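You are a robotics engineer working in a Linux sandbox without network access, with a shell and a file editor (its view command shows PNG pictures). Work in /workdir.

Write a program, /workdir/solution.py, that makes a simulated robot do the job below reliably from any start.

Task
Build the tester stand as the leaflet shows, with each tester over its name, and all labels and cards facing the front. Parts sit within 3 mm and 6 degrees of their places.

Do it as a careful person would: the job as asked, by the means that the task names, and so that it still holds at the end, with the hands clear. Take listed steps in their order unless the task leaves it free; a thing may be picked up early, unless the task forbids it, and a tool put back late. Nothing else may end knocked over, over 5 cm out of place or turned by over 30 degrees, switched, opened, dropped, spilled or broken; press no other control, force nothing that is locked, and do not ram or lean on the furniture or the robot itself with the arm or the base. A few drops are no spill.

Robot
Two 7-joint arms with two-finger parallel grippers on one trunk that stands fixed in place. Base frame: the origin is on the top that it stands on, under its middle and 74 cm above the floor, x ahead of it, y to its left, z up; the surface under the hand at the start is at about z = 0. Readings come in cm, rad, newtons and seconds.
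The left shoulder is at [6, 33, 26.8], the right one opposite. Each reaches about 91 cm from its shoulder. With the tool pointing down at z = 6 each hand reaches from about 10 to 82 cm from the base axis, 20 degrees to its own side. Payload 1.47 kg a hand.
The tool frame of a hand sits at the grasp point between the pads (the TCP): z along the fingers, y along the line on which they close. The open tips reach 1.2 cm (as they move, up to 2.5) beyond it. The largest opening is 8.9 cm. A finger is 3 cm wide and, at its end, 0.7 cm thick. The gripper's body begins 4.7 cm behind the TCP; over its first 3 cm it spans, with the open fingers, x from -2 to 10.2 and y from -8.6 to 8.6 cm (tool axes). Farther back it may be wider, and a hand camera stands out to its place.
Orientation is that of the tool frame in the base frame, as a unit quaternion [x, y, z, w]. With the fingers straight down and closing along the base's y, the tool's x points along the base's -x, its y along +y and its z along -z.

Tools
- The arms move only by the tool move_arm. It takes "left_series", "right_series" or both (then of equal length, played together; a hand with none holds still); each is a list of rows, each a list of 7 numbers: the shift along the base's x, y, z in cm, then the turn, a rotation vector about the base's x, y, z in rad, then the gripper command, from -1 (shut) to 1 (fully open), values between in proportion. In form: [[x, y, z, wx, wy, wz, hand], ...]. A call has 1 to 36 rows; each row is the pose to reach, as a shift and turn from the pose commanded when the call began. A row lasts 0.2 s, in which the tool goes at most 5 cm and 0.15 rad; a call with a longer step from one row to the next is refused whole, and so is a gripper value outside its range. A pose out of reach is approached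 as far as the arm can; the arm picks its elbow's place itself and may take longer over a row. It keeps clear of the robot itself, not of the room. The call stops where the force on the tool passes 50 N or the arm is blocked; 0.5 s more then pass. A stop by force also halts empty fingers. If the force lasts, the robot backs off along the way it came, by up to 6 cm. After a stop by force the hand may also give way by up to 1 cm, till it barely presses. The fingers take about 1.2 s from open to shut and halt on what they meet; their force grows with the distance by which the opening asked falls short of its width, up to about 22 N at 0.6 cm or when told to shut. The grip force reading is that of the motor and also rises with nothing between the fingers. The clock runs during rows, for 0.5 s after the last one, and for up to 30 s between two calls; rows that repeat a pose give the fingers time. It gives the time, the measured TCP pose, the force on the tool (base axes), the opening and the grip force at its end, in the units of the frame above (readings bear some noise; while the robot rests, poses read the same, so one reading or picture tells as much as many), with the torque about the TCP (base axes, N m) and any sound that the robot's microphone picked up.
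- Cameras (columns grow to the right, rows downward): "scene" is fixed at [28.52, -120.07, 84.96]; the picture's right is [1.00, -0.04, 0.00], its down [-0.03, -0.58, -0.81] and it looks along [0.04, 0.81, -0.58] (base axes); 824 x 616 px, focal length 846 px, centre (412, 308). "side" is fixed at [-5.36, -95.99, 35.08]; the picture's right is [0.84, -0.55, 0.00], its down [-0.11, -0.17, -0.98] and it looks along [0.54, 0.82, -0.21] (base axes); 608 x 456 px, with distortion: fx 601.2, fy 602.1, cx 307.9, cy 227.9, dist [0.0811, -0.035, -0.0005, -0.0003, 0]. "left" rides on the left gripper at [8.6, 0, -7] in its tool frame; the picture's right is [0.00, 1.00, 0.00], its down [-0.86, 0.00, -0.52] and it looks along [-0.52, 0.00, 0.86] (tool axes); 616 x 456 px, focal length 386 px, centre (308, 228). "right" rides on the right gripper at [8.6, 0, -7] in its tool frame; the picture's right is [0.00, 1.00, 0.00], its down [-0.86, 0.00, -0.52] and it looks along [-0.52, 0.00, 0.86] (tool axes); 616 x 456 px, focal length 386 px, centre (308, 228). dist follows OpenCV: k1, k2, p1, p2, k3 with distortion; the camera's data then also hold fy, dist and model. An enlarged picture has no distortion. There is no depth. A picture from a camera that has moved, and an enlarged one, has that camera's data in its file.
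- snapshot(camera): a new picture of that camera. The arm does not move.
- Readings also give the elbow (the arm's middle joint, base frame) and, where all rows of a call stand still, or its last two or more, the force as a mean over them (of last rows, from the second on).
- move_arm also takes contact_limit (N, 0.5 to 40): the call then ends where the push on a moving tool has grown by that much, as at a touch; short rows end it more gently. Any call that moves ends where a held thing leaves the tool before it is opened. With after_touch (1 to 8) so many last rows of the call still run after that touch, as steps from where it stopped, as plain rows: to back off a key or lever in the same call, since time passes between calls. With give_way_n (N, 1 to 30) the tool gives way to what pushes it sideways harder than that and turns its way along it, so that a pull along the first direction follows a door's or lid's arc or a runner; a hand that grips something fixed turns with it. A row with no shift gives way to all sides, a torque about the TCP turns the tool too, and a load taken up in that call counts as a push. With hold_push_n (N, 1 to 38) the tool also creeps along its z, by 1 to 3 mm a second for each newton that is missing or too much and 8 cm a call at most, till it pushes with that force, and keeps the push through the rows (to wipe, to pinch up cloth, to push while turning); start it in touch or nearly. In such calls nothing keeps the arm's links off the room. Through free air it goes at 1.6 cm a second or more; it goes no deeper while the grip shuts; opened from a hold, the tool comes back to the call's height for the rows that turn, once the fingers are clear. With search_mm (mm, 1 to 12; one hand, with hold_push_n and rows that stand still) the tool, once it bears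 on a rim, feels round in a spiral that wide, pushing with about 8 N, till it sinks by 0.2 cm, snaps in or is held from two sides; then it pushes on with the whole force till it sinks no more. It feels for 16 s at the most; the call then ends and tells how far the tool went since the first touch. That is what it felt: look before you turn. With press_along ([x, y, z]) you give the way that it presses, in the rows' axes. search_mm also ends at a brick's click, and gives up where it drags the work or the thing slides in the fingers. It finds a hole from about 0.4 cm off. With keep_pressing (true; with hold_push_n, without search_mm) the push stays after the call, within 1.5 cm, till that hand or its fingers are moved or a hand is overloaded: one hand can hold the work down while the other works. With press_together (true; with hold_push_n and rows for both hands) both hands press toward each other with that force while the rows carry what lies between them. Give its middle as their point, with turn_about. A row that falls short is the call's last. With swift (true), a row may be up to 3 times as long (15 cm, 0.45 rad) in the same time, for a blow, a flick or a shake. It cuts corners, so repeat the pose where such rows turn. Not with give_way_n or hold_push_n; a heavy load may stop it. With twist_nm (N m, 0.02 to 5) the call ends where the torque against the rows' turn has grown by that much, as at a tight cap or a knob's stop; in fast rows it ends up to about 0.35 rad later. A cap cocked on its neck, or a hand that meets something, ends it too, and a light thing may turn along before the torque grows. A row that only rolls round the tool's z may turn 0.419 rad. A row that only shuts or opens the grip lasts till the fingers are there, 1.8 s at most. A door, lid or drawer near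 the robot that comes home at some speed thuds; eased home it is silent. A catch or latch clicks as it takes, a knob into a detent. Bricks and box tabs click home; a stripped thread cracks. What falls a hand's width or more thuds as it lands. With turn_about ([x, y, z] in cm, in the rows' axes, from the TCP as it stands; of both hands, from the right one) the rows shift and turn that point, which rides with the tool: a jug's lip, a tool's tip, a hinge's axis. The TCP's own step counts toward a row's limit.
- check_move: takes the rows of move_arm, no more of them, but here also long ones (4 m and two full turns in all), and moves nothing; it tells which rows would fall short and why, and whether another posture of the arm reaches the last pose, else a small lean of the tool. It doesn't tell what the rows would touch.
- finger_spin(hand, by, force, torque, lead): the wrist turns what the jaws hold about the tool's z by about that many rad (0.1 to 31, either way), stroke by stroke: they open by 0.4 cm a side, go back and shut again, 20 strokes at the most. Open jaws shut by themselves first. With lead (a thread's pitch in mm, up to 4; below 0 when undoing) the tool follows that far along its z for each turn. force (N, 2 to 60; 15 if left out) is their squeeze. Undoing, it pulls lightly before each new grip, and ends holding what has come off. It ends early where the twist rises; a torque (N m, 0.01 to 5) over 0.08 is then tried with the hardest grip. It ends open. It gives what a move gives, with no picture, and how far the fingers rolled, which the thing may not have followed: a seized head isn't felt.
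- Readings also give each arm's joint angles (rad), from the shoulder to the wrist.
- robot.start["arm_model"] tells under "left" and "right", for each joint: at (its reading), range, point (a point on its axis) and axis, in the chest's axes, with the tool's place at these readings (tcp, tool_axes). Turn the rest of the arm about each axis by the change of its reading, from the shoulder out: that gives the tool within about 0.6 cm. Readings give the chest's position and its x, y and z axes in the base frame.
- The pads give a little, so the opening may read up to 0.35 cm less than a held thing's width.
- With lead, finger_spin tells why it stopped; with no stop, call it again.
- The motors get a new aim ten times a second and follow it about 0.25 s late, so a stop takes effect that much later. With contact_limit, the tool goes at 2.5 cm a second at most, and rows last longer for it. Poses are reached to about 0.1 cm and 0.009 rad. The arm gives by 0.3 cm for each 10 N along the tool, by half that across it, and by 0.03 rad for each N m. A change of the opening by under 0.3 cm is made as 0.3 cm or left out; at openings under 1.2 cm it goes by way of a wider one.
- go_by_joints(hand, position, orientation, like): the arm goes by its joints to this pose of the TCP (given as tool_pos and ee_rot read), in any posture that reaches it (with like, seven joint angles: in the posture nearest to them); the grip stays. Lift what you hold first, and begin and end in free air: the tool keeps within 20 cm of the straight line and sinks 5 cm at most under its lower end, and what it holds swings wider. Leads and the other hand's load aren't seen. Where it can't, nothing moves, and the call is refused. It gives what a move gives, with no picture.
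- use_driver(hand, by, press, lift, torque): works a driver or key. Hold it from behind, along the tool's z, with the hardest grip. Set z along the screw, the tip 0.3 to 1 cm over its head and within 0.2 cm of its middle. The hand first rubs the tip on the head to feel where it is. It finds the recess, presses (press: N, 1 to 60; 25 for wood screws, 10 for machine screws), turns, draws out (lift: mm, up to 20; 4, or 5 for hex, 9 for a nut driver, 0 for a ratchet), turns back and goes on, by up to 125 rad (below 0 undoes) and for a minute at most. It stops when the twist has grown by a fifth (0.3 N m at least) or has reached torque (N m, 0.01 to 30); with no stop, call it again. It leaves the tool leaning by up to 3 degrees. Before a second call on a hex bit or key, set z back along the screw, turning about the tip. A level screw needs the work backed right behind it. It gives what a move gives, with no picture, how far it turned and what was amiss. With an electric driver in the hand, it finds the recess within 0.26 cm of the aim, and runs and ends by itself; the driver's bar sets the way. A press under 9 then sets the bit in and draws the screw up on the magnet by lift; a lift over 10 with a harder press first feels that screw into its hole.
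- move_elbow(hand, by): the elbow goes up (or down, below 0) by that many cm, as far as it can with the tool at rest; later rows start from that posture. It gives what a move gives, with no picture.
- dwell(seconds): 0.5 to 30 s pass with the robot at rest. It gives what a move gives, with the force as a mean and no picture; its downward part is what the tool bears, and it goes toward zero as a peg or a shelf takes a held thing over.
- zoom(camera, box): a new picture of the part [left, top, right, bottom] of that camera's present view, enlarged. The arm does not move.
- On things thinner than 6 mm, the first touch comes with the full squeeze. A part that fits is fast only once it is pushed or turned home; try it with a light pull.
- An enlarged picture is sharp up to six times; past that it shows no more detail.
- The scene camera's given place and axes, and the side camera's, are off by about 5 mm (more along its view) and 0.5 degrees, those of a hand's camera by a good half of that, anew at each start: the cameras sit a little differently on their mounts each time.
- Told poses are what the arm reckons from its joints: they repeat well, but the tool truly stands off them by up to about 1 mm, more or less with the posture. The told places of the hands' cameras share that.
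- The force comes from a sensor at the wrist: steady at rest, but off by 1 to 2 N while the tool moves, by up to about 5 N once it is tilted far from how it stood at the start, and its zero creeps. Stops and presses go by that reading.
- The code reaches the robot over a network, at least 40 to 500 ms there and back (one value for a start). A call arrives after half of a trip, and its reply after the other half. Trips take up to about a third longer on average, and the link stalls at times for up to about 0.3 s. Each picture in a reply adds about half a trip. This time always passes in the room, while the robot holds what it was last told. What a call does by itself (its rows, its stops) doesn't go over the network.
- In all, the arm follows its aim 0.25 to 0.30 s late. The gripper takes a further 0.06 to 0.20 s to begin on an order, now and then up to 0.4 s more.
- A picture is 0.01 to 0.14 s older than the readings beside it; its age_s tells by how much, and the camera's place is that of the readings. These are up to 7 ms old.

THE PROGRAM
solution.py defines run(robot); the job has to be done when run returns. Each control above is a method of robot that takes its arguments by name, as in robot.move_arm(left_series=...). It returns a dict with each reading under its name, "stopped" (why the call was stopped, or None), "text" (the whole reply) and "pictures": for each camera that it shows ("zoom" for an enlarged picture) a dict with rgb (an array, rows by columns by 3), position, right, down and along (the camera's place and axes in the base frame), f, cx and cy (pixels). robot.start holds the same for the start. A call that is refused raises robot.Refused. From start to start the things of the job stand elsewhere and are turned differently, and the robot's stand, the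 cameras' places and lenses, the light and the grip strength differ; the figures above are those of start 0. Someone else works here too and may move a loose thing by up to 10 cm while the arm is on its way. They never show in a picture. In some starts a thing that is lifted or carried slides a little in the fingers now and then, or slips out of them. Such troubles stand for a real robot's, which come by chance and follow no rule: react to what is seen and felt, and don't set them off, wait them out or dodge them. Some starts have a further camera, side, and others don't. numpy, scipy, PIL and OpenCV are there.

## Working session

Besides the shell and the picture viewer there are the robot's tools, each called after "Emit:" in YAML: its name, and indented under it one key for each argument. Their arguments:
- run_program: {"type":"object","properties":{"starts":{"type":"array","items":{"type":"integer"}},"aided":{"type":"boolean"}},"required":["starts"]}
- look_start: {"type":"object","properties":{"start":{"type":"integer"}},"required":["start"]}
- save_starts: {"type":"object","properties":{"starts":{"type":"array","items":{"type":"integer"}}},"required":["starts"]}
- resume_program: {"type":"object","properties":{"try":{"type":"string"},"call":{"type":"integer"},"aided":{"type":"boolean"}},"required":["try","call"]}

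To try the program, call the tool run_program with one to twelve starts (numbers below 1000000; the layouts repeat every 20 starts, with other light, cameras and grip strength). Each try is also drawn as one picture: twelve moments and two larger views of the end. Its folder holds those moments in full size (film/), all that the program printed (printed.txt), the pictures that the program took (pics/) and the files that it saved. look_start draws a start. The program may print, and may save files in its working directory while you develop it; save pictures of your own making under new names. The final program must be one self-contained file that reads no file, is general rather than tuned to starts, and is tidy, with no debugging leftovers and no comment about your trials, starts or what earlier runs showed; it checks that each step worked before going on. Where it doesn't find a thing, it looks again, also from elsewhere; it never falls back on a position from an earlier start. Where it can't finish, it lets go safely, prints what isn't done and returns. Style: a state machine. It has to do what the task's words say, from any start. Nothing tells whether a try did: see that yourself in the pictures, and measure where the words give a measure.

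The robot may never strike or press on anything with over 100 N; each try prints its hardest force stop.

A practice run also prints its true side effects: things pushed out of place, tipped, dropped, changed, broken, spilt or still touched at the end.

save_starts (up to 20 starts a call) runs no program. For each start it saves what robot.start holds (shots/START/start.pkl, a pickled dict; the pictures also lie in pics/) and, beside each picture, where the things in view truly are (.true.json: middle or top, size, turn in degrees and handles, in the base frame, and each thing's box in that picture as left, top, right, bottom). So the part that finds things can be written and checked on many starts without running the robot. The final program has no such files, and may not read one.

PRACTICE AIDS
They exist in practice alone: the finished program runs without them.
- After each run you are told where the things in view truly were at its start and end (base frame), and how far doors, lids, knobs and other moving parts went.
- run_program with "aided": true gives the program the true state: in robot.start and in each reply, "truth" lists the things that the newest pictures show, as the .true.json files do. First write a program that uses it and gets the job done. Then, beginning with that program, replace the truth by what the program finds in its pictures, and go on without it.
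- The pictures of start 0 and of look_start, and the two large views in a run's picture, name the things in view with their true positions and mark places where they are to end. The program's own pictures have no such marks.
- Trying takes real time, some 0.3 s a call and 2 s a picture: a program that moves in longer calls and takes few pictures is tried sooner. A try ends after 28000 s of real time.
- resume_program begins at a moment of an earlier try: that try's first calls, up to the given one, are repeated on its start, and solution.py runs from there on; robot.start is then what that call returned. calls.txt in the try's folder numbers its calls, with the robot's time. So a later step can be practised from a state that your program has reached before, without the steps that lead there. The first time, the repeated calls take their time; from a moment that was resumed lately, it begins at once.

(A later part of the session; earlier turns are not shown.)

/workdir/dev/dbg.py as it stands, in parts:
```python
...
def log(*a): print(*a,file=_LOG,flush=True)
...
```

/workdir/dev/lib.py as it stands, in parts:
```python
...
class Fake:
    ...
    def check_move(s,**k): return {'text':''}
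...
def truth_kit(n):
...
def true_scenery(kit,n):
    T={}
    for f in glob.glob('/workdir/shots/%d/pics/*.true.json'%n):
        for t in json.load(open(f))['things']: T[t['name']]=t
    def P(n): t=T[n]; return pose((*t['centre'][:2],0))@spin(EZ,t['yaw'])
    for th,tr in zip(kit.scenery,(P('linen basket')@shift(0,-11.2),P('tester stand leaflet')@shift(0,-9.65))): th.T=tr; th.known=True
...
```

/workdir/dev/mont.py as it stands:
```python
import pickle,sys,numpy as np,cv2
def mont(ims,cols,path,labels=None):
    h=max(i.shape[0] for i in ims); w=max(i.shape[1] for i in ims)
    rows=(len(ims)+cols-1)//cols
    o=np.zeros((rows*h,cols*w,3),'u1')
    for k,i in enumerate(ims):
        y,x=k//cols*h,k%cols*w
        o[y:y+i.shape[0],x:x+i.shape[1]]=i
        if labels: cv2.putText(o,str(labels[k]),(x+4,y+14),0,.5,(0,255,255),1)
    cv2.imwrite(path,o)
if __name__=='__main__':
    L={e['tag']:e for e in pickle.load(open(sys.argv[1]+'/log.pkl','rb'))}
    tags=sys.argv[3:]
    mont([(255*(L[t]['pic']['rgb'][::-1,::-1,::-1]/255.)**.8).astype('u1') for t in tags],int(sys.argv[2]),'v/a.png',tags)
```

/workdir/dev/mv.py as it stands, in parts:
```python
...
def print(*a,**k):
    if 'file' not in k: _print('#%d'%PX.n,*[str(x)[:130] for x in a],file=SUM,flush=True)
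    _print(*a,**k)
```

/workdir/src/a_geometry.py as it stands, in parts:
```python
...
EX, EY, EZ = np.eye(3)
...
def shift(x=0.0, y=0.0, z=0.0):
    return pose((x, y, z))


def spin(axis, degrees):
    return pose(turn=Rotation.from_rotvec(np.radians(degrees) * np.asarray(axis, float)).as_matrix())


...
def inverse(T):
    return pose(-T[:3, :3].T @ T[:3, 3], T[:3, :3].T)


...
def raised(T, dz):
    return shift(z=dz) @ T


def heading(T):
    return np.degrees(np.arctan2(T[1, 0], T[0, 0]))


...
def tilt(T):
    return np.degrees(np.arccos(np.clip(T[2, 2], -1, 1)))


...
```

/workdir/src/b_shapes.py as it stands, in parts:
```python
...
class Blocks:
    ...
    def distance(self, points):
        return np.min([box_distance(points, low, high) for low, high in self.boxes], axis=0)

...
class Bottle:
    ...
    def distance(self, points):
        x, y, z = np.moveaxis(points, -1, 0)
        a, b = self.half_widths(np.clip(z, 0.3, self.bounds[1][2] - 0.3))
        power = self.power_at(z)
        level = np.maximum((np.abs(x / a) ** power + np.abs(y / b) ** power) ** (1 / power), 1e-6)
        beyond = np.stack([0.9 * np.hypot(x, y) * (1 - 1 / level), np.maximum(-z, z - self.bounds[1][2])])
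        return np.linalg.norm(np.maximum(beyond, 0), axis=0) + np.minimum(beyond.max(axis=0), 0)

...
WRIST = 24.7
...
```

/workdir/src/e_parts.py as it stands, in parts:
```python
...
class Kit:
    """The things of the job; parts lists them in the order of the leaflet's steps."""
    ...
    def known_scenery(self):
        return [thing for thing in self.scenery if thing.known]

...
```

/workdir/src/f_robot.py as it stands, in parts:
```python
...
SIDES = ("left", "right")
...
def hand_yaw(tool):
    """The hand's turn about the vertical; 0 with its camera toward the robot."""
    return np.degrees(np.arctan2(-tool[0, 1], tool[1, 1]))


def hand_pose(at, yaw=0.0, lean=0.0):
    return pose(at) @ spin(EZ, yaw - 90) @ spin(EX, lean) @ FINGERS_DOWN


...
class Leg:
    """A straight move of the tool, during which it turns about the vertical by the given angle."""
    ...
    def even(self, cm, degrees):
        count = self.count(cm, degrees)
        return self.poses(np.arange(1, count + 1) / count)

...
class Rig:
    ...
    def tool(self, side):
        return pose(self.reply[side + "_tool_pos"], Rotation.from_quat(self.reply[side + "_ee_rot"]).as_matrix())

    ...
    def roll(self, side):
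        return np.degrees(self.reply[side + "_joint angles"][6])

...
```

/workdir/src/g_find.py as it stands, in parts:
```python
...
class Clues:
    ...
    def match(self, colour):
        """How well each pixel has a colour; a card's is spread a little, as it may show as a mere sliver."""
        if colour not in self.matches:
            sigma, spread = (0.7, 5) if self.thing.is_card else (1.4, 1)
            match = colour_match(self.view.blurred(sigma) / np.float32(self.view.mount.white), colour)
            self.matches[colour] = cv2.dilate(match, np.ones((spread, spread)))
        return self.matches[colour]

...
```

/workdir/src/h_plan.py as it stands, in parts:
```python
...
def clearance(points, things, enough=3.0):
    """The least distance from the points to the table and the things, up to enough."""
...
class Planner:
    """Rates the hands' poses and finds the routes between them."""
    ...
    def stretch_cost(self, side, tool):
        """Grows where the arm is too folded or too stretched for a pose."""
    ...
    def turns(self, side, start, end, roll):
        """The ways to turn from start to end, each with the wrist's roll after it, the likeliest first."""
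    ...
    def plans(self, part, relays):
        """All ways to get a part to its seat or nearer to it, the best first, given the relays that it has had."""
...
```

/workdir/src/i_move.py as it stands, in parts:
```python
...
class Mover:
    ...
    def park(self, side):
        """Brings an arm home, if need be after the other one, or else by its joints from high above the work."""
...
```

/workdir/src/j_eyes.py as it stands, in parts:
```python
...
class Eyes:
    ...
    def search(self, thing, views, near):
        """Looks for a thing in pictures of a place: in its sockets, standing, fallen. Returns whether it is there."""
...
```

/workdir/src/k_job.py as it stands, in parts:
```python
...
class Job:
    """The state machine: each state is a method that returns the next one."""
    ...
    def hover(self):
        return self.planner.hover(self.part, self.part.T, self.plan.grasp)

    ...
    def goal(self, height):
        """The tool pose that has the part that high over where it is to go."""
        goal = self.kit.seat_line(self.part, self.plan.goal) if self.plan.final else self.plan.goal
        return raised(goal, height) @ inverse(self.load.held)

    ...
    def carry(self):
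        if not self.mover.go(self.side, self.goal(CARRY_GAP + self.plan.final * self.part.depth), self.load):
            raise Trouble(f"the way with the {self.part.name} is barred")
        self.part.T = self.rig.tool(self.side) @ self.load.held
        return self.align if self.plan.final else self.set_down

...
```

```bash
cd /workdir && for d in runs/*start5 runs/*start25 runs/*start1[0-9]5; do l=$(( ${d##*start} % 20 )); [ $l = 5 ] && [ -f $d/log.txt ] && { echo $d; grep -A14 'MAKE_PLAN price' $d/log.txt | head -12 | cut -c1-190; }; done; awk '$1>=866 && $1<=873' runs/045_start5/arm.txt | cut -c1-170
```

```text
runs/011_start5
runs/014_start5
runs/017_start5
runs/018_start5
#699 t=1347 rt=626 MAKE_PLAN price ticket
      #704 short right hand would fall short: row 5, 6, 7, 8, 9 (row 5: the arm would meet the other arm; short by 8.8 cm and 0.0 rad; another posture of the arm reach
      #705 short right hand would fall short: row 4, 5, 6, 7, 8, 9, 10, 11 (row 4: joint 7 at its end (1 is at the shoulder); short by 2.6 cm and 0.087 rad; another po
      #706 short right hand would fall short: row 4, 5, 6, 7, 8, 9, 10, 11, 12, 13, 14, 15, 16 (row 4: joint 7 at its end (1 is at the shoulder); short by 2.6 cm and 0
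      #707 short right hand would fall short: row 5, 6, 7, 8, 9, 10, 11, 12 (row 5: the arm is stretched; short by 2.2 cm and 0.087 rad; another posture of the arm rea
      #708 short right hand would fall short: row 5, 6, 7, 8, 9, 10 (row 5: the arm is stretched; short by 2.2 cm and 0.087 rad; another posture of the arm reaches the
      #709 short right hand would fall short: row 4, 5, 6, 7, 8, 9 (row 4: joint 7 at its end (1 is at the shoulder); short by 2.0 cm and 0.07 rad; another posture of 
      #710 short right hand would fall short: row 4, 5, 6, 7, 8 (row 4: joint 7 at its end (1 is at the shoulder); short by 2.0 cm and 0.07 rad; another posture of the
      #711 short right hand would fall short: row 5, 6, 7, 8, 9, 10 (row 5: the arm is stretched; short by 1.7 cm and 0.07 rad; another posture of the arm reaches the 
      #712 short right hand would fall short: row 5, 6, 7, 8, 9 (row 5: the arm is stretched; short by 1.7 cm and 0.07 rad; another posture of the arm reaches the last
      #713 short right hand would fall short: row 5, 6, 7, 8, 9 (row 5: the arm would meet the other arm; short by 8.8 cm and 0.0 rad; another posture of the arm reach
      #714 short right hand would fall short: row 5, 6, 7, 8, 9, 10, 11, 12, 13, 14, 15, 16 (row 5: the arm would meet the other arm; short by 8.8 cm and 0.0 rad; anot
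runs/040_start5
#662 t=1312 rt=626 MAKE_PLAN price ticket
      #668 short right hand would fall short: row 8, 9 (row 8: the arm would meet the robot's body; short by 7.6 cm and 0.0 rad; another posture of the arm reaches the
      #669 short right hand would fall short: row 8, 9, 10 (row 8: the arm would meet the robot's body; short by 10.6 cm and 0.0 rad; another posture of the arm reache
      #670 short right hand would fall short: row 9, 10 (row 9: the arm would meet the robot's body; short by 4.4 cm and 0.0 rad; another posture of the arm reaches th
  plan right cost 3.5 w 0.2 yaw -90>-89 lean -18 final
  *** plan price ticket [20.7, 36.5, 2.7] yaw -90.0 tilt 0 Grasp 1.8 0.0 right final
#671 t=1325 rt=637 APPROACH price ticket
    #675 track price ticket right -> True [20.78 36.47  0.73] y-90.2 t0.1 err [ 0.08 -0.03 -0.07] dyaw -0.2 sup [1.0]
#676 t=1339 rt=641 TAKE price ticket
      #678 move_arm right [20.75, 33.4, 5.8] F [-0.1, -0.2, 0.1] w 2.01  
    #679 track price ticket right -> True [20.77 36.46  0.73] y-90.2 t0.1 err [ 0.07 -0.04 -0.07] dyaw -0.2 sup [0.98]
  width 0.20 held-nominal [-0.   -0.02 -0.05 -0.12  0.4   0.06]
runs/045_start5
#868 t=1720 rt=1212 MAKE_PLAN price ticket
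      #873 short right hand would fall short: row 6, 7 (row 6: the arm would meet the robot's body; short by 6.3 cm and 0.0 rad; no clear posture reaches the last pose
      #874 short right hand would fall short: row 7, 8 (row 7: the arm would meet the robot's body; short by 6.3 cm and 0.0 rad; no clear posture reaches the last pose
      #875 short right hand would fall short: row 6, 7 (row 6: the arm would meet the robot's body; short by 6.3 cm and 0.0 rad; no clear posture reaches the last pose
      #876 short right hand would fall short: row 7, 8 (row 7: the arm would meet the robot's body; short by 6.3 cm and 0.0 rad; no clear posture reaches the last pose
      #877 short right hand would fall short: row 6, 7 (row 6: the arm would meet the robot's body; short by 6.2 cm and 0.0 rad; no clear posture reaches the last pose
      #878 short right hand would fall short: row 7, 8 (row 7: the arm would meet the robot's body; short by 6.2 cm and 0.0 rad; no clear posture reaches the last pose
      #879 short right hand would fall short: row 6, 7 (row 6: the arm would meet the robot's body; short by 6.2 cm and 0.0 rad; no clear posture reaches the last pose
      #880 short right hand would fall short: row 7, 8 (row 7: the arm would meet the robot's body; short by 6.2 cm and 0.0 rad; no clear posture reaches the last pose
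      #881 short right hand would fall short: row 6, 7 (row 6: the arm would meet the robot's body; short by 6.3 cm and 0.0 rad; no clear posture reaches the last pose
      #882 short right hand would fall short: row 7, 8 (row 7: the arm would meet the robot's body; short by 6.3 cm and 0.0 rad; no clear posture reaches the last pose
      #883 short right hand would fall short: row 6, 7 (row 6: the arm would meet the robot's body; short by 6.3 cm and 0.0 rad; no clear posture reaches the last pose
runs/023_start25
#686 t=1065 rt=717 MAKE_PLAN price ticket
  plan right cost 3.1 w 0.2 yaw -90>-89 lean -15 final
#691 t=1076 rt=726 APPROACH price ticket
    #695 track price ticket right -> True [20.71 36.47  0.72] y-89.8 t0.1 err [ 0.   -0.03 -0.08] dyaw 0.2 sup [1.0]
#696 t=1087 rt=730 TAKE price ticket
      #698 move_arm right [20.74, 33.15, 5.85] F [-0.7, 0.0, 0.1] w 2.0  
    #699 track price ticket right -> True [20.71 36.47  0.72] y-89.8 t0.2 err [ 0.   -0.03 -0.08] dyaw 0.2 sup [1.0]
  width 0.20 held-nominal [ 0.01 -0.02  0.04 -0.13 -0.41 -0.14]
#700 t=1095 rt=734 LIFT price ticket
      #701 move_arm right [20.75, 33.11, 10.51] F [-0.8, -0.5, 0.1] w 0.2  
    #702 check_load price ticket right -> True [20.65 36.45  5.47] y-89.7 t0.7 err [-0.03 -0.05 -0.03] dyaw 0.3 sup [1.0]
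  weight 0.0
runs/035_start125
#1066 t=1689 rt=1119 MAKE_PLAN price ticket
      #1072 short right hand would fall short: row 8, 9 (row 8: the arm would meet the robot's body; short by 7.6 cm and 0.0 rad; another posture of the arm reaches the
      #1073 short right hand would fall short: row 8, 9 (row 8: the arm would meet the robot's body; short by 10.6 cm and 0.0 rad; another posture of the arm reaches th
      #1074 short right hand would fall short: row 9, 10 (row 9: the arm would meet the robot's body; short by 4.3 cm and 0.0 rad; another posture of the arm reaches th
  plan right cost 2.9 w 0.2 yaw -90>-89 lean -15 final
#1075 t=1701 rt=1128 APPROACH price ticket
    #1079 track price ticket right -> True [20.79 36.4   0.73] y-90.0 t0.1  sup [0.93]
#1080 t=1712 rt=1132 TAKE price ticket
      #1082 move_arm right [20.78, 33.1, 5.76] F [0.4, -1.0, 0.1] w 2.0  
    #1083 track price ticket right -> True [20.6  36.45  0.77] y-90.0 t0.3  sup [0.98]
  width 0.20 held-nominal [-0.03 -0.06  0.07  0.23 -0.07  0.15]
#1085 t=1722 rt=1136 LIFT price ticket
runs/042_start145
#749 t=1628 rt=2019 MAKE_PLAN price ticket
      #755 short right hand would fall short: row 8, 9 (row 8: the arm would meet the robot's body; short by 7.6 cm and 0.0 rad; another posture of the arm reaches the
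      #756 short right hand would fall short: row 8, 9 (row 8: the arm would meet the robot's body; short by 10.7 cm and 0.0 rad; another posture of the arm reaches th
      #757 short right hand would fall short: row 9, 10 (row 9: the arm would meet the robot's body; short by 4.3 cm and 0.0 rad; another posture of the arm reaches th
  plan right cost 3.3 w 0.2 yaw -89>-89 lean -15 final
#758 t=1642 rt=2033 APPROACH price ticket
    #762 track price ticket right -> True [20.64 36.4   0.76] y-89.6 t0.4  sup [0.97]
#763 t=1658 rt=2040 TAKE price ticket
      #765 move_arm right [20.75, 33.1, 5.88] F [-0.3, 1.0, 0.4] w 2.0  
    #766 track price ticket right -> True [20.64 36.39  0.78] y-89.9 t0.7  sup [1.0]
  width 0.20 held-nominal [-0.04  0.09  0.03 -0.05 -0.11  0.23]
#769 t=1673 rt=2046 LIFT price ticket
866 move_arm left [8.97, 48.19, 25.42] yaw -65 q [-76 -54 -10 152   2  97  34] elbow [0.21, 13.19, 48.3] easy 39
867 move_arm left [8.41, 48.77, 24.9] yaw -45 q [-85 -55 -11 154   5  95  45] elbow [3.11, 12.3, 47.99] easy 51
870 move_arm left [24.27, 48.24, 34.25] yaw 156 q [-25 -44  -5 134  -9  95 -52] elbow [-9.09, 26.4, 51.61] easy -42
871 move_arm left [33.95, 47.87, 39.96] yaw 60 q [   6  -33  -23  116  -12   95 -134] elbow [-5.4, 36.2, 54.09] easy -133
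872 go_by_joints left [34.01, 47.82, 40.01] yaw 60 q [  31  -41  -36  114  -23  100 -122] elbow [-6.0, 43.7, 51.79] easy -133
```

```bash
cd /workdir && python3 - <<'E'
import glob,re,collections,numpy as np
S=collections.defaultdict(list)
for d in sorted(glob.glob('runs/04[1-3]*')):
    try: L=open(d+'/log.txt').read().split('\n')
    except: continue
    st=None
    for l in L:
        m=re.match(r'#\d+ t=\d+ rt=\d+ (\w+) (.*)',l)
        if m: st=m[1]
        m=re.match(r'\s+#(\d+) track (.*) (left|right) -> (\w+) .* sup \[([\d.]+)',l)
        if m and st in('LOCATE','APPROACH','REVIEW','SURVEY'): S[st,m[2]].append((float(m[5]),m[4],d[5:],m[1]))
for k,v in sorted(S.items()):
    v.sort(); print(k,len(v),[(a,b[0],c[9:],n) for a,b,c,n in v[:4] if a<.88])
E
```

```text
('APPROACH', 'foot talc') 28 []
('APPROACH', 'hand lotion') 43 []
('APPROACH', 'header card') 24 [(0.79, 'T', '152', '242'), (0.8, 'T', '145', '259'), (0.83, 'T', '140', '242')]
('APPROACH', 'left post') 24 []
('APPROACH', 'night lotion') 26 []
('APPROACH', 'plinth') 28 []
('APPROACH', 'price ticket') 25 []
('APPROACH', 'right post') 24 []
('LOCATE', 'foot talc') 56 [(0.86, 'T', '151', '448')]
('LOCATE', 'hand lotion') 86 [(0.1, 'F', '135', '781')]
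('LOCATE', 'header card') 49 [(0.33, 'F', '145', '240'), (0.76, 'T', '164', '237'), (0.78, 'T', '140', '229'), (0.78, 'T', '145', '248')]
('LOCATE', 'left post') 24 [(0.78, 'T', '145', '170'), (0.86, 'T', '148', '164'), (0.87, 'T', '162', '163')]
('LOCATE', 'night lotion') 52 []
('LOCATE', 'plinth') 28 []
('LOCATE', 'price ticket') 50 []
('LOCATE', 'right post') 24 []
('REVIEW', 'stand') 23 [(0.64, 'T', '151', '711'), (0.71, 'T', '145', '829'), (0.72, 'T', '170', '703'), (0.79, 'T', '149', '715')]
('SURVEY', 'stand') 30 [(0.74, 'T', '148', '53')]
```

```bash
cd /workdir && cat dev/build.py; python3 - <<'E'
exec(open('/workdir/dev/lib.py').read())
for n in range(20):
    k=truth_kit(n); true_scenery(k,n); b=list(k.scenery)[0].T[:2,3]-(37.3,4)
    b=np.round(b/5)*5
    o=lambda t:'(%5.1f %5.1f %4.0f)'%(*(t.T[:2,3]-b),heading(t.T)) if t.known else '   ---   '
    r=lambda t:'(%4.1f %4.1f %4.0f)'%(*(inverse(k.tester_board.T)@t.T)[:2,3],heading(inverse(k.tester_board.T)@t.T)) if t.known else ' --- '
    print(n,b,o(k.stand),o(k.card_board),o(k.tester_board),o(list(k.scenery)[1]),*[r(t) for t in (k.plinth,*k.testers)])
E
```

```text
"""build.py [tail.py ...]: concatenates src/ (and dev tails) into solution.py"""
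import glob,sys,os
os.chdir('/workdir')
s=''.join(open(f).read() for f in sorted(glob.glob('src/*.py')))
for t in sys.argv[1:]:
    s+='\n\n'+(open('dev/'+t).read() if t.endswith('.py') else t)+'\n'
open('solution.py','w').write(s)
compile(s,'solution.py','exec')
print(len(s.splitlines()),'lines')
0 [ 5. -0.] ( 22.4  -1.3  -88) ( 26.2  28.9  -93) ( 26.5 -23.5  -90) ( 46.2 -35.6  -92) (-5.8 -6.5  -89) ( 4.8  4.8    0) (-4.5  4.8    0) ( 4.8 -4.8    0)
1 [ 0. -5.] ( 22.7  -0.2  -97) ( 25.9  26.9  -86) ( 26.5 -23.5  -90) ( 42.1 -36.1  -92) (-1.3 -7.6   95) ( 4.8  4.8    0) (-1.8  6.8  129) ( 6.8 -4.0 -105)
2 [5. 5.] ( 28.0   1.6  -95) ( 25.8  27.7  -87) ( 23.9 -23.9  -79) ( 37.0 -37.9  -92) (-7.9 -3.6   75) ( 4.9  4.8   -0) (-4.5  4.8   -0) ( 4.8 -4.8   -0)
3 [ 0. -0.] ( 25.7   0.7  -93) ( 25.8  28.5  -96) ( 26.9 -21.9  -90) ( 43.5 -37.1  -99) (-3.6 -4.0   -5) ( 4.8  4.8    0) (-6.2  6.8 -124) ( 4.9 -4.8    0)
4 [ 0. -5.] ( 22.6   2.1  -78) ( 26.7  28.0  -90) ( 24.9 -21.6  -94) ( 38.3 -33.5  -97)  ---  ( 4.8  4.8    0) (-4.5  4.8    0) ( 4.8 -4.8    0)
5 [ 0. 10.] ( 23.4   3.5  -89) ( 26.5  26.5  -90) ( 26.1 -22.3  -85) ( 45.1 -34.1  -95) (-7.4 -3.4  -63) ( 3.3  5.2  172) (-4.5  4.8    0) ( 4.8 -4.8    0)
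6 [-5. -0.] ( 23.9   0.8  -97) ( 26.5  26.5  -90) ( 26.5 -23.5  -90) ( 43.9 -39.4  -83) (-4.1 -1.6   58) ( 4.8  4.8    0) (-4.5  4.8    0) ( 4.8 -4.8    0)
7 [ 0. -0.] ( 26.1   2.7  -79) ( 26.5  26.5  -90) ( 24.9 -22.5  -98) ( 44.7 -39.5  -79) (-3.7 -7.9  -80) ( 6.3  3.8   96) (-4.5  4.8    0) ( 4.8 -4.9    0)
8 [5. 5.] ( 28.4   3.2  -88) ( 25.8  26.3  -88) ( 22.6 -24.2  -91) ( 42.2 -39.2  -84) (-4.9 -1.1  -22) ( 7.1  4.9   48) (-4.5  4.7    0) ( 5.6 -1.3  169)
9 [ 0. -0.] ( 25.0   0.3  -97) ( 26.5  25.1  -92) ( 23.9 -23.9  -91) ( 42.9 -39.4  -77) (-6.3 -1.3   42) ( 4.8  4.8    0) (-4.5  4.8    0) ( 4.8 -4.8    0)
10 [  5. -10.] ( 22.1   1.9  -93) ( 26.0  29.7  -89) ( 26.5 -23.5  -90) ( 43.5 -35.5  -86) (-3.1 -8.3  -89) ( 5.4  4.1  -76) (-5.2  2.8   83) ( 4.8 -4.8    0)
11 [ 0. -5.] ( 23.4   1.4  -76) ( 26.5  26.5  -90) ( 26.5 -24.3  -75) ( 42.9 -36.2  -86) (-6.8 -1.0   19) ( 3.4  3.8  120) (-4.5  4.8   -0) ( 4.8 -4.8   -0)
12 [ 5. -5.] ( 26.7   2.1  -89) ( 26.5  26.5  -90) ( 25.9 -21.8  -97) ( 41.5 -37.8  -80) (-3.8 -2.3  102) ( 2.8  3.4   75) (-4.5  4.8   -0) ( 4.8 -4.7   -0)
13 [ 0. -0.] ( 26.5   2.4  -92) ( 26.4  26.8  -91) ( 25.9 -22.9  -96) ( 40.1 -39.7  -91) (-6.9 -9.3 -110) ( 4.8  4.8    0) (-3.4  5.9  -46) ( 6.3 -1.6   -5)
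14 [ 0. -0.] ( 24.0   0.1 -100) ( 26.0  26.1  -96) ( 25.9 -24.4  -79) ( 42.2 -37.5  -80) (-7.2 -6.0  -45) ( 4.8  4.8   -0) (-4.5  4.8   -0) ( 6.6 -1.6  -57)
15 [  0. -10.] ( 27.1   0.6  -86) ( 25.7  28.7  -90) ( 26.7 -23.9  -89) ( 41.3 -33.7  -99) (-6.8 -9.5 -136) ( 2.4  3.9   56) (-4.5  4.8   -0) ( 4.5 -2.7 -136)
16 [5. 5.] ( 23.5   0.4  -79) ( 26.5  26.5  -90) ( 26.5 -23.5  -90) ( 42.1 -34.6 -102) (-1.5 -8.9  105) ( 4.8  4.8    0) (-3.2  2.9  135) ( 6.0 -2.9  169)
17 [ 0. -0.] ( 22.6   1.6  -84) ( 26.6  25.9  -91) ( 24.6 -23.4  -89) ( 44.2 -38.8  -78) (-7.2 -3.9  -27) ( 5.9  3.3  -32) (-5.7  3.4  166) ( 4.7 -4.8   -0)
18 [ 5. -5.] ( 24.3   2.3  -85) ( 26.2  29.2  -92) ( 26.7 -22.8  -86) ( 44.3 -36.3  -82) (-4.1 -1.2   87) ( 4.8  4.9   -0) (-4.5  4.8   -0) ( 4.9 -4.8   -0)
19 [ 0. -0.] ( 28.3   0.4  -86) ( 26.5  26.5  -90) ( 24.7 -23.1  -88) ( 41.0 -37.3  -85) (-6.4 -6.5  -67) ( 4.9  4.8    0) (-4.4  4.8    0) ( 6.1 -5.7 -120)
```

```bash
cd /workdir && cat > dev/reach.py <<'E'
# planner completeness on made-up layouts, with the real check_move; nothing but parking moves
import random,time,pickle
np.set_printoptions(precision=1,suppress=True,linewidth=170)
def made_up(seed):
    R=random.Random(seed); U=R.uniform; kit=Kit()
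    off=shift(*R.choice(OFFSETS))
    def at(x,y,yaw): return off@shift(x,y)@spin(EZ,yaw)
    bases=[kit.stand,kit.card_board,kit.tester_board]
    for b,(x,y) in zip(bases,((25.5,1.5),(26.5,26.5),(26.5,-23.5))): b.T=at(x,y,-90); b.known=True
    for b,(x,y,jx,jy,ja,xmax) in zip(bases[::-1],((26.5,-23.5,4,3,15,36.5),(26.5,26.5,1,3.5,7,36.3),(25.5,1.5,3.5,3,14,36))):
        old=b.T
        for _ in range(6):
            b.T=at(x+U(-jx,jx),y+U(-jy,jy),-90+U(-ja,ja))
            if clearance(carry(b.T,b.skin)+EZ*.3,[o for o in bases if o is not b],3)>.25 and min(o.shape.distance(carry(inverse(o.T)@b.T,b.skin)).min() for o in bases if o is not b)>1.0 and carry(inverse(off)@b.T,b.corners)[:,0].max()<xmax+1: break
            b.T=old
    for p,h in kit.holders.items(): p.T=kit.card_board.T@h; p.known=True
    loose=[*kit.testers,kit.plinth]; spots=[np.array(v) for v in((4.8,4.8),(-4.5,4.8),(4.8,-4.8),(-4.8,-4.8))]; yaws=[0]*4
    for i in (3,0,1,2):
        if i==3 or R.random()<.45:
            for _ in range(20):
                s=spots[i]+np.array([U(-1,1),U(-1,1)])*(3.3 if i==3 else 2.3)
                if all(np.linalg.norm(s-o)>6.1 for j,o in enumerate(spots) if j!=i): spots[i]=s; yaws[i]=U(-180,180); break
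    for p,s,a in zip(loose,spots,yaws): p.T=kit.tester_board.T@shift(*s,.6)@spin(EZ,a); p.known=True
    for t,T in zip(kit.scenery,(at(37.3,4,-90),at(U(40,46),U(-40,-34),U(-102,-78)))): t.T=T
    return kit,off
def brief(p):
    g=p.grasp.tool; t=p.start@g
    return '%s%s%.1f y%.0f>%.0f t%.0f'%('drag' if isinstance(p.grasp,Touch) else '',p.side[0].upper(),p.cost,hand_yaw(t),hand_yaw(p.goal@g),180-tilt(t))
def run(robot):
    out=open('sum.txt','w'); job=Job(robot); rig=job.rig
    job.kit.stand.known=True; job.kit.stand.T=shift(25,0)@spin(EZ,-90)
    for side in SIDES: job.mover.park(side)
    calls=[0]; _r=rig.reaches
    def reaches(*a): calls[0]+=1; return _r(*a)
    rig.reaches=reaches
    me=int(abs(robot.start['right_tool_pos'][0])*100+abs(robot.start['left_tool_pos'][1])*7777)
    for seed in (SEEDS or [me%100000*100+i for i in range(COUNT)]):
        kit,off=made_up(seed); pl=Planner(rig,kit); t0=time.time()
        line='%d off %s stand %s %.0f card %s %.0f:'%(seed,off[:2,3],kit.stand.T[:2,3],heading(kit.stand.T),kit.card_board.T[:2,3],heading(kit.card_board.T))
        for part in kit.parts:
            calls[0]=0; steps=[]
            for relays in range(4):
                plan=next(filter(pl.workable,pl.plans(part,relays)),None)
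                if plan is None and not kit.known_scenery():
                    for t in kit.scenery: t.known=True
                    steps.append('scenery'); plan=next(filter(pl.workable,pl.plans(part,relays)),None)
                if plan is None: steps.append('NONE at %s %.0f'%(part.T[:2,3],heading(part.T))); break
                steps.append(('' if plan.part is part else plan.part.name+' ')+brief(plan)); plan.part.T=plan.goal
                if plan.final: break
            else: steps.append('ENDLESS')
            part.T=kit.stand.T@part.seat; part.on_stand=part.seat
            if len(steps)>1 or calls[0]>12: line+=' | %s (%d) %s'%(part.name,calls[0],', '.join(steps))
        print(line,'%.0fs'%(time.time()-t0),file=out,flush=True)
E
python3 dev/build.py "SEEDS=None; COUNT=12; OFFSETS=[(-5,10),(-5,-10),(-5,5),(-5,-5),(-5,0),(0,10),(0,-10),(5,10),(5,-10),(0,5),(0,-5),(0,0),(5,0)]" reach.py
```

```text
2656 lines
```

Emit:
run_program:
  starts: [0,1]
  aided: true

```text
start 0: the program ran to its end; ended at 1114 s after 3054 calls; force stops 0; side effects: none; picture: runs/046_start0/film.png
truly, at the start (base frame, cm): tester stand middle [27.4, -1.3, 1.2], turned -88.0 degrees; plinth middle [25.0, -17.7, 2.2], turned -179.0 degrees; night lotion tester middle [36.3, -28.3, 5.9], turned -90.0 degrees; hand lotion tester middle [26.7, -28.3, 5.4], turned -90.0 degrees; foot talc tester middle [36.3, -19.0, 4.8], turned -90.0 degrees; grooved post middle [31.0, 35.4, 5.8], turned -93.0 degrees; grooved post middle [30.3, 22.4, 5.8], turned -93.0 degrees; header card middle [37.3, 28.5, 9.3], turned -93.0 degrees; price ticket middle [25.4, 29.2, 2.7], turned -93.0 degrees; tester board middle [31.5, -23.5, 0.3], turned -90.0 degrees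; tester stand leaflet middle [60.8, -35.9, 13.3], turned -92.0 degrees; baby t-shirt middle [54.1, 3.0, 3.8], its own corners (two of the hem, then the upper outer ends) [[49.3, -0.6, 0.6], [52.6, 0.8, 0.6], [62.3, -2.1, 1.1], [50.5, 12.2, 0.5]], the middle of its top edge [62.2, 7.5, 1.1], 24% lying open; card board middle [31.2, 28.9, 1.9], turned -93.0 degrees; linen basket middle [53.5, 4.0, 3.5], turned -90.0 degrees
truly, at the end (base frame, cm): tester stand middle [27.4, -1.3, 1.2], turned -88.0 degrees; plinth middle [25.0, -17.7, 2.2], turned -179.0 degrees; night lotion tester middle [36.3, -28.3, 5.9], turned -90.0 degrees; hand lotion tester middle [26.7, -28.3, 5.4], turned -90.0 degrees; foot talc tester middle [36.3, -19.0, 4.8], turned -90.0 degrees; grooved post middle [31.0, 35.4, 5.8], turned -93.0 degrees; grooved post middle [30.3, 22.4, 5.8], turned -93.0 degrees; header card middle [37.3, 28.5, 9.3], turned -93.0 degrees; pump head middle [31.0, -72.0, 18.9], turned -90.0 degrees; screw collar middle [31.0, -70.0, 13.5], turned -90.0 degrees; lotion pump middle [31.0, -70.0, 12.0], turned -90.0 degrees; bulk lotion bottle middle [31.0, -70.0, 6.9], turned -90.0 degrees; tester stand leaflet middle [60.8, -35.9, 13.3], turned -92.0 degrees; card board middle [31.2, 28.9, 1.9], turned -93.0 degrees

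start 1: the program ran to its end; ended at 2169 s after 3537 calls; force stops 0; side effects: none; picture: runs/046_start1/film.png
truly, at the start (base frame, cm): tester stand middle [22.7, -5.2, 1.2], turned -97.0 degrees; plinth middle [18.9, -27.2, 2.2], turned 5.0 degrees; night lotion tester middle [31.3, -33.3, 5.9], turned -90.0 degrees; hand lotion tester middle [22.5, -35.3, 5.4], turned 165.0 degrees; foot talc tester middle [33.3, -26.7, 4.8], turned 39.0 degrees; grooved post middle [25.0, 28.4, 5.8], turned -86.0 degrees; grooved post middle [25.9, 15.4, 5.8], turned -86.0 degrees; header card middle [32.1, 22.3, 9.3], turned -86.0 degrees; price ticket middle [20.1, 21.5, 2.7], turned -86.0 degrees; tester stand leaflet middle [51.7, -41.4, 13.3], turned -92.0 degrees; baby t-shirt middle [49.1, -2.0, 3.8], its own corners (two of the hem, then the upper outer ends) [[44.3, -5.6, 0.6], [47.6, -4.2, 0.6], [57.3, -7.1, 1.1], [45.5, 7.2, 0.5]], the middle of its top edge [57.2, 2.5, 1.1], 24% lying open; linen basket middle [48.5, -1.0, 3.5], turned -90.0 degrees; tester board middle [26.5, -28.5, 0.3], turned -90.0 degrees; card board middle [25.9, 21.9, 1.9], turned -86.0 degrees
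truly, at the end (base frame, cm): tester stand middle [22.7, -5.2, 1.2], turned -97.0 degrees; plinth middle [18.9, -27.2, 2.2], turned 5.0 degrees; night lotion tester middle [31.3, -33.3, 5.9], turned -90.0 degrees; hand lotion tester middle [22.5, -35.3, 5.4], turned 165.0 degrees; foot talc tester middle [33.3, -26.7, 4.8], turned 39.0 degrees; grooved post middle [25.0, 28.4, 5.8], turned -86.0 degrees; grooved post middle [25.9, 15.4, 5.8], turned -86.0 degrees; header card middle [32.1, 22.3, 9.3], turned -86.0 degrees; price ticket middle [20.1, 21.5, 2.7], turned -86.0 degrees; pump head middle [26.0, -77.0, 18.9], turned -90.0 degrees; tester stand leaflet middle [51.7, -41.4, 13.3], turned -92.0 degrees; screw collar middle [26.0, -75.0, 13.5], turned -90.0 degrees; lotion pump middle [26.0, -75.0, 12.0], turned -90.0 degrees; bulk lotion bottle middle [26.0, -75.0, 6.9], turned -90.0 degrees; tester board middle [26.5, -28.5, 0.3], turned -90.0 degrees
```

```bash
cd /workdir; cat runs/046_start*/sum.txt | cut -c1-420
```

```text
6628500 off [  0. -10.] stand [27.9 -6. ] -95 card [27.3 17.4] -85: | plinth (7) L4.2 y-16>90 t0, L1.3 y0>-5 t7 40s
6628501 off [0. 5.] stand [27.   5.6] -78 card [25.6 32.8] -89: | hand lotion (28) L3.2 y-149>-135 t12, R1.1 y-45>12 t35 49s
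6628502 off [  0. -10.] stand [27.6 -6.5] -90 card [27.2 16.2] -91: | plinth (6) L3.8 y-134>90 t15, L1.3 y0>-0 t7 29s
6628503 off [-5.  5.] stand [22.6  5.8] -92 card [21.2 32. ] -86: | hand lotion (6) L3.6 y-130>90 t20, R1.1 y0>-2 t35 | price ticket (474) scenery, NONE at [15.4 31.6] -86 461s
6628504 off [5. 0.] stand [28.9  0.3] -85 card [31.3 24.1] -94: | plinth (6) L3.3 y-65>-135 t0, L1.3 y-45>5 t7 | foot talc (6) R3.1 y-60>0 t0, L1.1 y0>5 t45 | hand lotion (6) R3.2 y-173>-180 t12, L1.1 y0>5 t35 56s
6628505 off [-5.  5.] stand [21.8  5.2] -99 card [21.2 30.2] -86: | hand lotion (10) L3.4 y-104>180 t12, R1.2 y-90>-9 t35 | price ticket (514) scenery, NONE at [15.4 29.7] -86 483s
6628506 off [-5.  5.] stand [17.1  5.3] -84 card [20.6 32.4] -90: | hand lotion (6) L3.4 y-105>-135 t15, R1.1 y-45>6 t35 | price ticket (490) scenery, NONE at [14.8 32.5] -90 460s
6628507 off [-5.  5.] stand [17.5  9.4] -85 card [21.7 32.4] -90: | price ticket (360) scenery, NONE at [15.9 32.4] -90 365s
6628508 off [  0. -10.] stand [28. -9.] -92 card [26.9 17.3] -83: | foot talc (6) R3.4 y-97>135 t0, L1.4 y45>-2 t45 | hand lotion (8) R3.3 y-178>-180 t20, R1.1 y0>-2 t35 44s
6628509 off [ 5. 10.] stand [30. 14.] -83 card [32.4 37.2] -92: 14s
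6628510 off [-5.  5.] stand [20.5  6.5] -90 card [21.9 30.1] -95: | price ticket (536) scenery, NONE at [16.1 30.6] -95 513s
6628511 off [-5. -5.] stand [19.8 -2.3] -91 card [21.  21.6] -85: | left post (376) foot talc L2.0 y101>-180 t0, R7.0 y-85>-90 t15, L0.0 y0>-1 t0 | night lotion (6) L2.6 y90>45 t15, L0.4 y-45>-1 t15 | foot talc (6) L3.1 y90>45 t0, L1.1 y-45>-1 t45 | hand lotion (0) scenery, NONE at [ 12.6 -33.6] 6 368s
9988400 off [-5.  5.] stand [18.3  6.4] -81 card [20.8 31.3] -92: | foot talc (8) L3.7 y-21>90 t0, L1.7 y-180>-171 t45 | hand lotion (6) L3.2 y175>135 t12, R1.1 y-45>9 t35 | price ticket (550) scenery, NONE at [15.  31.6] -92 616s
9988401 off [ -5. -10.] stand [20.6 -9.2] -83 card [21.3 18. ] -85: | plinth (596) hand lotion R3.0 y-88>-45 t38, night lotion R4.0 y127>-90 t12, scenery, NONE at [ 16. -34.] -145 614s
9988402 off [-5.  0.] stand [22.1  1.6] -79 card [21.  28.9] -84: | hand lotion (6) L3.5 y-104>-135 t20, R1.1 y-45>11 t35 41s
9988403 off [5. 0.] stand [30.4  1.7] -90 card [32.4 26.8] -94: | hand lotion (8) R3.3 y-165>-180 t15, R1.1 y0>0 t35 33s
9988404 off [0. 0.] stand [24.2  0.4] -82 card [26.8 28.1] -92: | foot talc (6) L3.1 y180>-45 t0, L1.1 y-45>8 t45 | hand lotion (676) scenery, NONE at [ 15.8 -28.9] -115 558s
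9988405 off [ -5. -10.] stand [23.1 -8.3] -83 card [22.2 18.7] -87: | plinth (64) scenery, NONE at [ 14.  -31.4] 133 | night lotion (6) R2.7 y-170>-135 t12, L0.4 y45>7 t15 | foot talc (9) L4.2 y76>-180 t0, L2.1 y0>7 t45 108s
9988406 off [-5.  5.] stand [20.1  8.2] -80 card [21.  33.2] -96: | plinth (6) L5.4 y154>135 t45, L2.3 y45>10 t7 | hand lotion (6) L3.2 y162>45 t12, R1.1 y-45>10 t35 | price ticket (360) scenery, NONE at [15.2 33.8] -96 308s
9988407 off [0. 0.] stand [27.   3.9] -99 card [26.7 29.4] -85: | hand lotion (6) L3.3 y-171>135 t12, R1.1 y-45>-9 t35 29s
9988408 off [  5. -10.] stand [33.6 -5.8] -100 card [31.7 17.7] -93: | hand lotion (6) R3.4 y-175>135 t25, L1.1 y-45>-10 t35 32s
9988409 off [ 0. 10.] stand [24.1 14.2] -94 card [26.3 38.6] -95: | plinth (6) L4.7 y-98>-135 t0, R1.3 y45>-4 t7 | price ticket (60) L5.2 y-95>-90 t15, L2.2 y90>86 t7 104s
9988410 off [  0. -10.] stand [ 22.8 -11.1] -99 card [27.1 15.8] -92: | plinth (962) night lotion R2.5 y162>135 t12, foot talc R2.6 y134>45 t20, hand lotion R2.9 y166>-180 t35, scenery, NONE at [ 17.5 -28.1] 126 923s
9988411 off [ 0. -5.] stand [28.8 -3.5] -79 card [27.1 19.8] -85: | foot talc (6) R3.2 y-150>-135 t0, L1.1 y45>11 t45 | hand lotion (6) R3.4 y179>-180 t25, L1.1 y0>11 t35 42s
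```

```bash
cd /workdir && sed -n 195,285p src/b_shapes.py; cat > dev/rmap.py <<'E'
import time,re
def run(robot):
    out=open('sum.txt','w'); job=Job(robot); rig=job.rig; pl=job.planner
    job.kit.stand.known=True; job.kit.stand.T=shift(25,0)@spin(EZ,-90)
    for side in SIDES: job.mover.park(side)
    me=0 if abs(robot.start['right_tool_pos'][0]-42.91)<.02 else 1
    for at in PLACES[me]:
      for side in SIDES:
        t0=time.time(); print(at,side,file=out)
        for lean in (-60,-45,-30,-15,0,15,30,45,60):
            row=''
            for yaw in range(-180,180,30):
                T=hand_pose(at,yaw,lean); hover=raised(T,8); st=pl.stretch_cost(side,T)
                wr=np.linalg.norm(carry(T,-EZ*WRIST)-rig.shoulder[side])
                if not 15<wr<73: row+='   .  '; continue
                res='  ? '
                for turn,after in pl.turns(side,rig.tool(side),hover,rig.roll(side))[:1]:
                    a=rig.tool(side); b=raised(hover,a[2,3]-hover[2,3]-8)
                    poses=[P for leg in (Leg(a,b,turn),Leg(b,hover),Leg(hover,T)) for P in leg.even(25,50)]
                    try: tx=robot.check_move(**{side+'_series':rig.rows(side,a,poses)})['text']
                    except robot.Refused: tx='refused fall short'
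                    if 'fall short' not in tx: res='  OK'
                    else:
                        rows=[int(v) for v in re.findall(r'\d+',tx.split('(')[0].split('fall short')[-1])]
                        why='B' if 'body' in tx else 'A' if 'other arm' in tx else 'J'+re.search(r'joint (\d)',tx)[1] if 'joint' in tx else 'S' if 'stretched' in tx else '?'
                        res='%4s'%(why+('' if rows and rows[-1]==len(poses) else 'w')+('+' if 'another posture' in tx else ''))
                row+=res+(' x' if st==np.inf else '  ')
            print('%4d'%lean,row,file=out,flush=True)
        print('     ',''.join('%4d  '%y for y in range(-180,180,30)),'%.0fs'%(time.time()-t0),file=out)
E
python3 dev/build.py "PLACES=[[(17.5,-28.1,3.6),(15.8,-28.9,8.4)],[(15.4,28.5,5.2),(14,-31.4,3.6)]]" rmap.py
```

```text
    def hides(self, points, eye, margin):
        low, high = self.bounds
        enter, leave = box_span(points, eye - points, low - margin, high + margin)
        enter = np.maximum(enter, 0)
        hidden = enter < leave
        t = np.linspace(enter[hidden], leave[hidden], 24)[..., None]
        x, y, z = np.moveaxis(points[hidden] + t * (eye - points[hidden]), -1, 0)
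        a, b = (np.maximum(w + margin, 1e-3) for w in self.half_widths(z))
        power = self.power_at(z)
        hidden[hidden] = (np.abs(x / a) ** power + np.abs(y / b) ** power < 1).any(axis=0)
        return hidden

    def distance(self, points):
        x, y, z = np.moveaxis(points, -1, 0)
        a, b = self.half_widths(np.clip(z, 0.3, self.bounds[1][2] - 0.3))
        power = self.power_at(z)
        level = np.maximum((np.abs(x / a) ** power + np.abs(y / b) ** power) ** (1 / power), 1e-6)
        beyond = np.stack([0.9 * np.hypot(x, y) * (1 - 1 / level), np.maximum(-z, z - self.bounds[1][2])])
        return np.linalg.norm(np.maximum(beyond, 0), axis=0) + np.minimum(beyond.max(axis=0), 0)

    def hull(self):
        return np.vstack([self.skin[:-1:8, ::4].reshape(-1, 3), self.skin[-1, ::4]])

    def surface(self, eye):
        points, normals = (v[4::6, ::5].reshape(-1, 3) for v in (self.skin, self.normals))
        points = points[dot(normals, unit(eye - points)) > 0.35]
        return points[~self.hides(points, eye, -0.05)]

    def face_depth(self, x, z):
        a, b = self.half_widths(z)
        return b * np.maximum(1 - np.abs(x / a) ** self.power, 0) ** (1 / self.power)


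OPEN = 8.9
WRIST = 24.7
CAMERA_BOXES = [((3.5, -0.6, -12.8), (8.2, 0.6, -9.0)), ((8.4, -1.2, -7.1), (9.9, 1.2, -6.5)),
                ((7.5, -1.2, -7.8), (10.3, 1.2, -7.1)), ((7.5, -1.2, -9.9), (10.7, 1.2, -7.8))]


def finger_tip(width):
    """How far the finger tips reach beyond the TCP at an opening."""
    return np.sqrt(5.5 ** 2 - (width / 2 - 0.82) ** 2) - 3.0


@functools.lru_cache(maxsize=None)
def gripper_boxes(width):
    """The gripper as boxes in its tool frame, the two fingers first."""
    tip, half = finger_tip(width), width / 2
    boxes = [((-1.5, half, tip - 4.1), (1.5, half + 0.65, tip)),
             ((-0.8, half, tip - 4.1), (0.8, half + 1.3, tip - 0.8)),
             ((-1.4, half, -4.8), (1.4, half + 1.6, tip - 4.1))]
    joint, elbow = np.array([0, half + 1.2, tip - 4.6]), np.array([0, 4.55 + 0.42 * width, tip - 6.7 - 0.17 * width])
    for a, b in ((joint, elbow), (elbow, np.array([0, 4.0, -8.5]))):
        boxes += [(middle - (0.75, 0.55, 0.55), middle + (0.75, 0.55, 0.55)) for middle in np.linspace(a, b, 6)]
    boxes = [box for low, high in boxes
             for box in ((low, high), ((low[0], -high[1], low[2]), (high[0], -low[1], high[2])))]
    boxes += [((-2.0, -5.1, -8.2), (3.0, 5.1, -4.7)), ((-2.6, -3.5, -8.2), (3.3, 3.5, -6.5)),
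              ((-2.8, -5.1, -15.0), (3.2, 5.1, -8.2)), ((-3.7, -3.7, -26.0), (3.7, 3.7, -8.2)),
              ((-5.5, -1.7, -11.9), (-3.2, 1.7, -8.2)), *CAMERA_BOXES]
    return [(np.array(low), np.array(high)) for low, high in boxes]


@functools.lru_cache(maxsize=None)
def gripper_skin(width, pitch=0.7):
    return np.vstack([box_skin(low, high, pitch) for low, high in gripper_boxes(width)])


def wrist_skin():
    """Points around all that the wrist's side joint may take up, whichever way it is turned."""
    ring = oval(12.5, 12.5, 2, np.arange(24) * np.pi / 12)
    return np.vstack([np.c_[ring * share, np.full(24, z - WRIST)] for share, z in ((1, -3), (1, 3), (0.7, 5))])


class Arm:
    """The links of an arm, as a string of balls through the given points."""

    RADIUS = 7.0

    def __init__(self, joints):
        self.balls = np.vstack([np.linspace(a, b, 8) for a, b in itertools.pairwise(joints)])

    def hides(self, points, eye, margin):
        rays, balls = points - eye, self.balls - eye
        along = np.clip(balls @ rays.T / dot(rays, rays), 0, 1)
        return (np.linalg.norm(balls[:, None] - along[..., None] * rays, axis=-1) < self.RADIUS + margin).any(axis=0)


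def gripper_shape(width, with_camera):
    shape = Blocks()
    shape.boxes = gripper_boxes(round(width, 1))[:None if with_camera else -len(CAMERA_BOXES)]
    return shape
2632 lines
```

Emit:
run_program:
  starts: [0,1]
  aided: true

```text
start 0: the program ran to its end; ended at 60 s after 304 calls; force stops 0; side effects: none; picture: runs/047_start0/film.png
truly, at the start (base frame, cm): tester stand middle [27.4, -1.3, 1.2], turned -88.0 degrees; plinth middle [25.0, -17.7, 2.2], turned -179.0 degrees; night lotion tester middle [36.3, -28.3, 5.9], turned -90.0 degrees; hand lotion tester middle [26.7, -28.3, 5.4], turned -90.0 degrees; foot talc tester middle [36.3, -19.0, 4.8], turned -90.0 degrees; grooved post middle [31.0, 35.4, 5.8], turned -93.0 degrees; grooved post middle [30.3, 22.4, 5.8], turned -93.0 degrees; header card middle [37.3, 28.5, 9.3], turned -93.0 degrees; price ticket middle [25.4, 29.2, 2.7], turned -93.0 degrees; tester board middle [31.5, -23.5, 0.3], turned -90.0 degrees; tester stand leaflet middle [60.8, -35.9, 13.3], turned -92.0 degrees; baby t-shirt middle [54.1, 3.0, 3.8], its own corners (two of the hem, then the upper outer ends) [[49.3, -0.6, 0.6], [52.6, 0.8, 0.6], [62.3, -2.1, 1.1], [50.5, 12.2, 0.5]], the middle of its top edge [62.2, 7.5, 1.1], 24% lying open; card board middle [31.2, 28.9, 1.9], turned -93.0 degrees; linen basket middle [53.5, 4.0, 3.5], turned -90.0 degrees
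truly, at the end (base frame, cm): tester stand middle [27.4, -1.3, 1.2], turned -88.0 degrees; plinth middle [25.0, -17.7, 2.2], turned -179.0 degrees; night lotion tester middle [36.3, -28.3, 5.9], turned -90.0 degrees; hand lotion tester middle [26.7, -28.3, 5.4], turned -90.0 degrees; foot talc tester middle [36.3, -19.0, 4.8], turned -90.0 degrees; grooved post middle [31.0, 35.4, 5.8], turned -93.0 degrees; grooved post middle [30.3, 22.4, 5.8], turned -93.0 degrees; header card middle [37.3, 28.5, 9.3], turned -93.0 degrees; pump head middle [31.0, -72.0, 18.9], turned -90.0 degrees; screw collar middle [31.0, -70.0, 13.5], turned -90.0 degrees; lotion pump middle [31.0, -70.0, 12.0], turned -90.0 degrees; bulk lotion bottle middle [31.0, -70.0, 6.9], turned -90.0 degrees; tester stand leaflet middle [60.8, -35.9, 13.3], turned -92.0 degrees; card board middle [31.2, 28.9, 1.9], turned -93.0 degrees

start 1: the program ran to its end; ended at 123 s after 282 calls; force stops 0; side effects: none; picture: runs/047_start1/film.png
truly, at the start (base frame, cm): tester stand middle [22.7, -5.2, 1.2], turned -97.0 degrees; plinth middle [18.9, -27.2, 2.2], turned 5.0 degrees; night lotion tester middle [31.3, -33.3, 5.9], turned -90.0 degrees; hand lotion tester middle [22.5, -35.3, 5.4], turned 165.0 degrees; foot talc tester middle [33.3, -26.7, 4.8], turned 39.0 degrees; grooved post middle [25.0, 28.4, 5.8], turned -86.0 degrees; grooved post middle [25.9, 15.4, 5.8], turned -86.0 degrees; header card middle [32.1, 22.3, 9.3], turned -86.0 degrees; price ticket middle [20.1, 21.5, 2.7], turned -86.0 degrees; tester stand leaflet middle [51.7, -41.4, 13.3], turned -92.0 degrees; baby t-shirt middle [49.1, -2.0, 3.8], its own corners (two of the hem,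 then the upper outer ends) [[44.3, -5.6, 0.6], [47.6, -4.2, 0.6], [57.3, -7.1, 1.1], [45.5, 7.2, 0.5]], the middle of its top edge [57.2, 2.5, 1.1], 24% lying open; linen basket middle [48.5, -1.0, 3.5], turned -90.0 degrees; tester board middle [26.5, -28.5, 0.3], turned -90.0 degrees; card board middle [25.9, 21.9, 1.9], turned -86.0 degrees
truly, at the end (base frame, cm): tester stand middle [22.7, -5.2, 1.2], turned -97.0 degrees; plinth middle [18.9, -27.2, 2.2], turned 5.0 degrees; night lotion tester middle [31.3, -33.3, 5.9], turned -90.0 degrees; hand lotion tester middle [22.5, -35.3, 5.4], turned 165.0 degrees; foot talc tester middle [33.3, -26.7, 4.8], turned 39.0 degrees; grooved post middle [25.0, 28.4, 5.8], turned -86.0 degrees; grooved post middle [25.9, 15.4, 5.8], turned -86.0 degrees; header card middle [32.1, 22.3, 9.3], turned -86.0 degrees; price ticket middle [20.1, 21.5, 2.7], turned -86.0 degrees; pump head middle [26.0, -77.0, 18.9], turned -90.0 degrees; tester stand leaflet middle [51.7, -41.4, 13.3], turned -92.0 degrees; screw collar middle [26.0, -75.0, 13.5], turned -90.0 degrees; lotion pump middle [26.0, -75.0, 12.0], turned -90.0 degrees; bulk lotion bottle middle [26.0, -75.0, 6.9], turned -90.0 degrees; tester board middle [26.5, -28.5, 0.3], turned -90.0 degrees
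```

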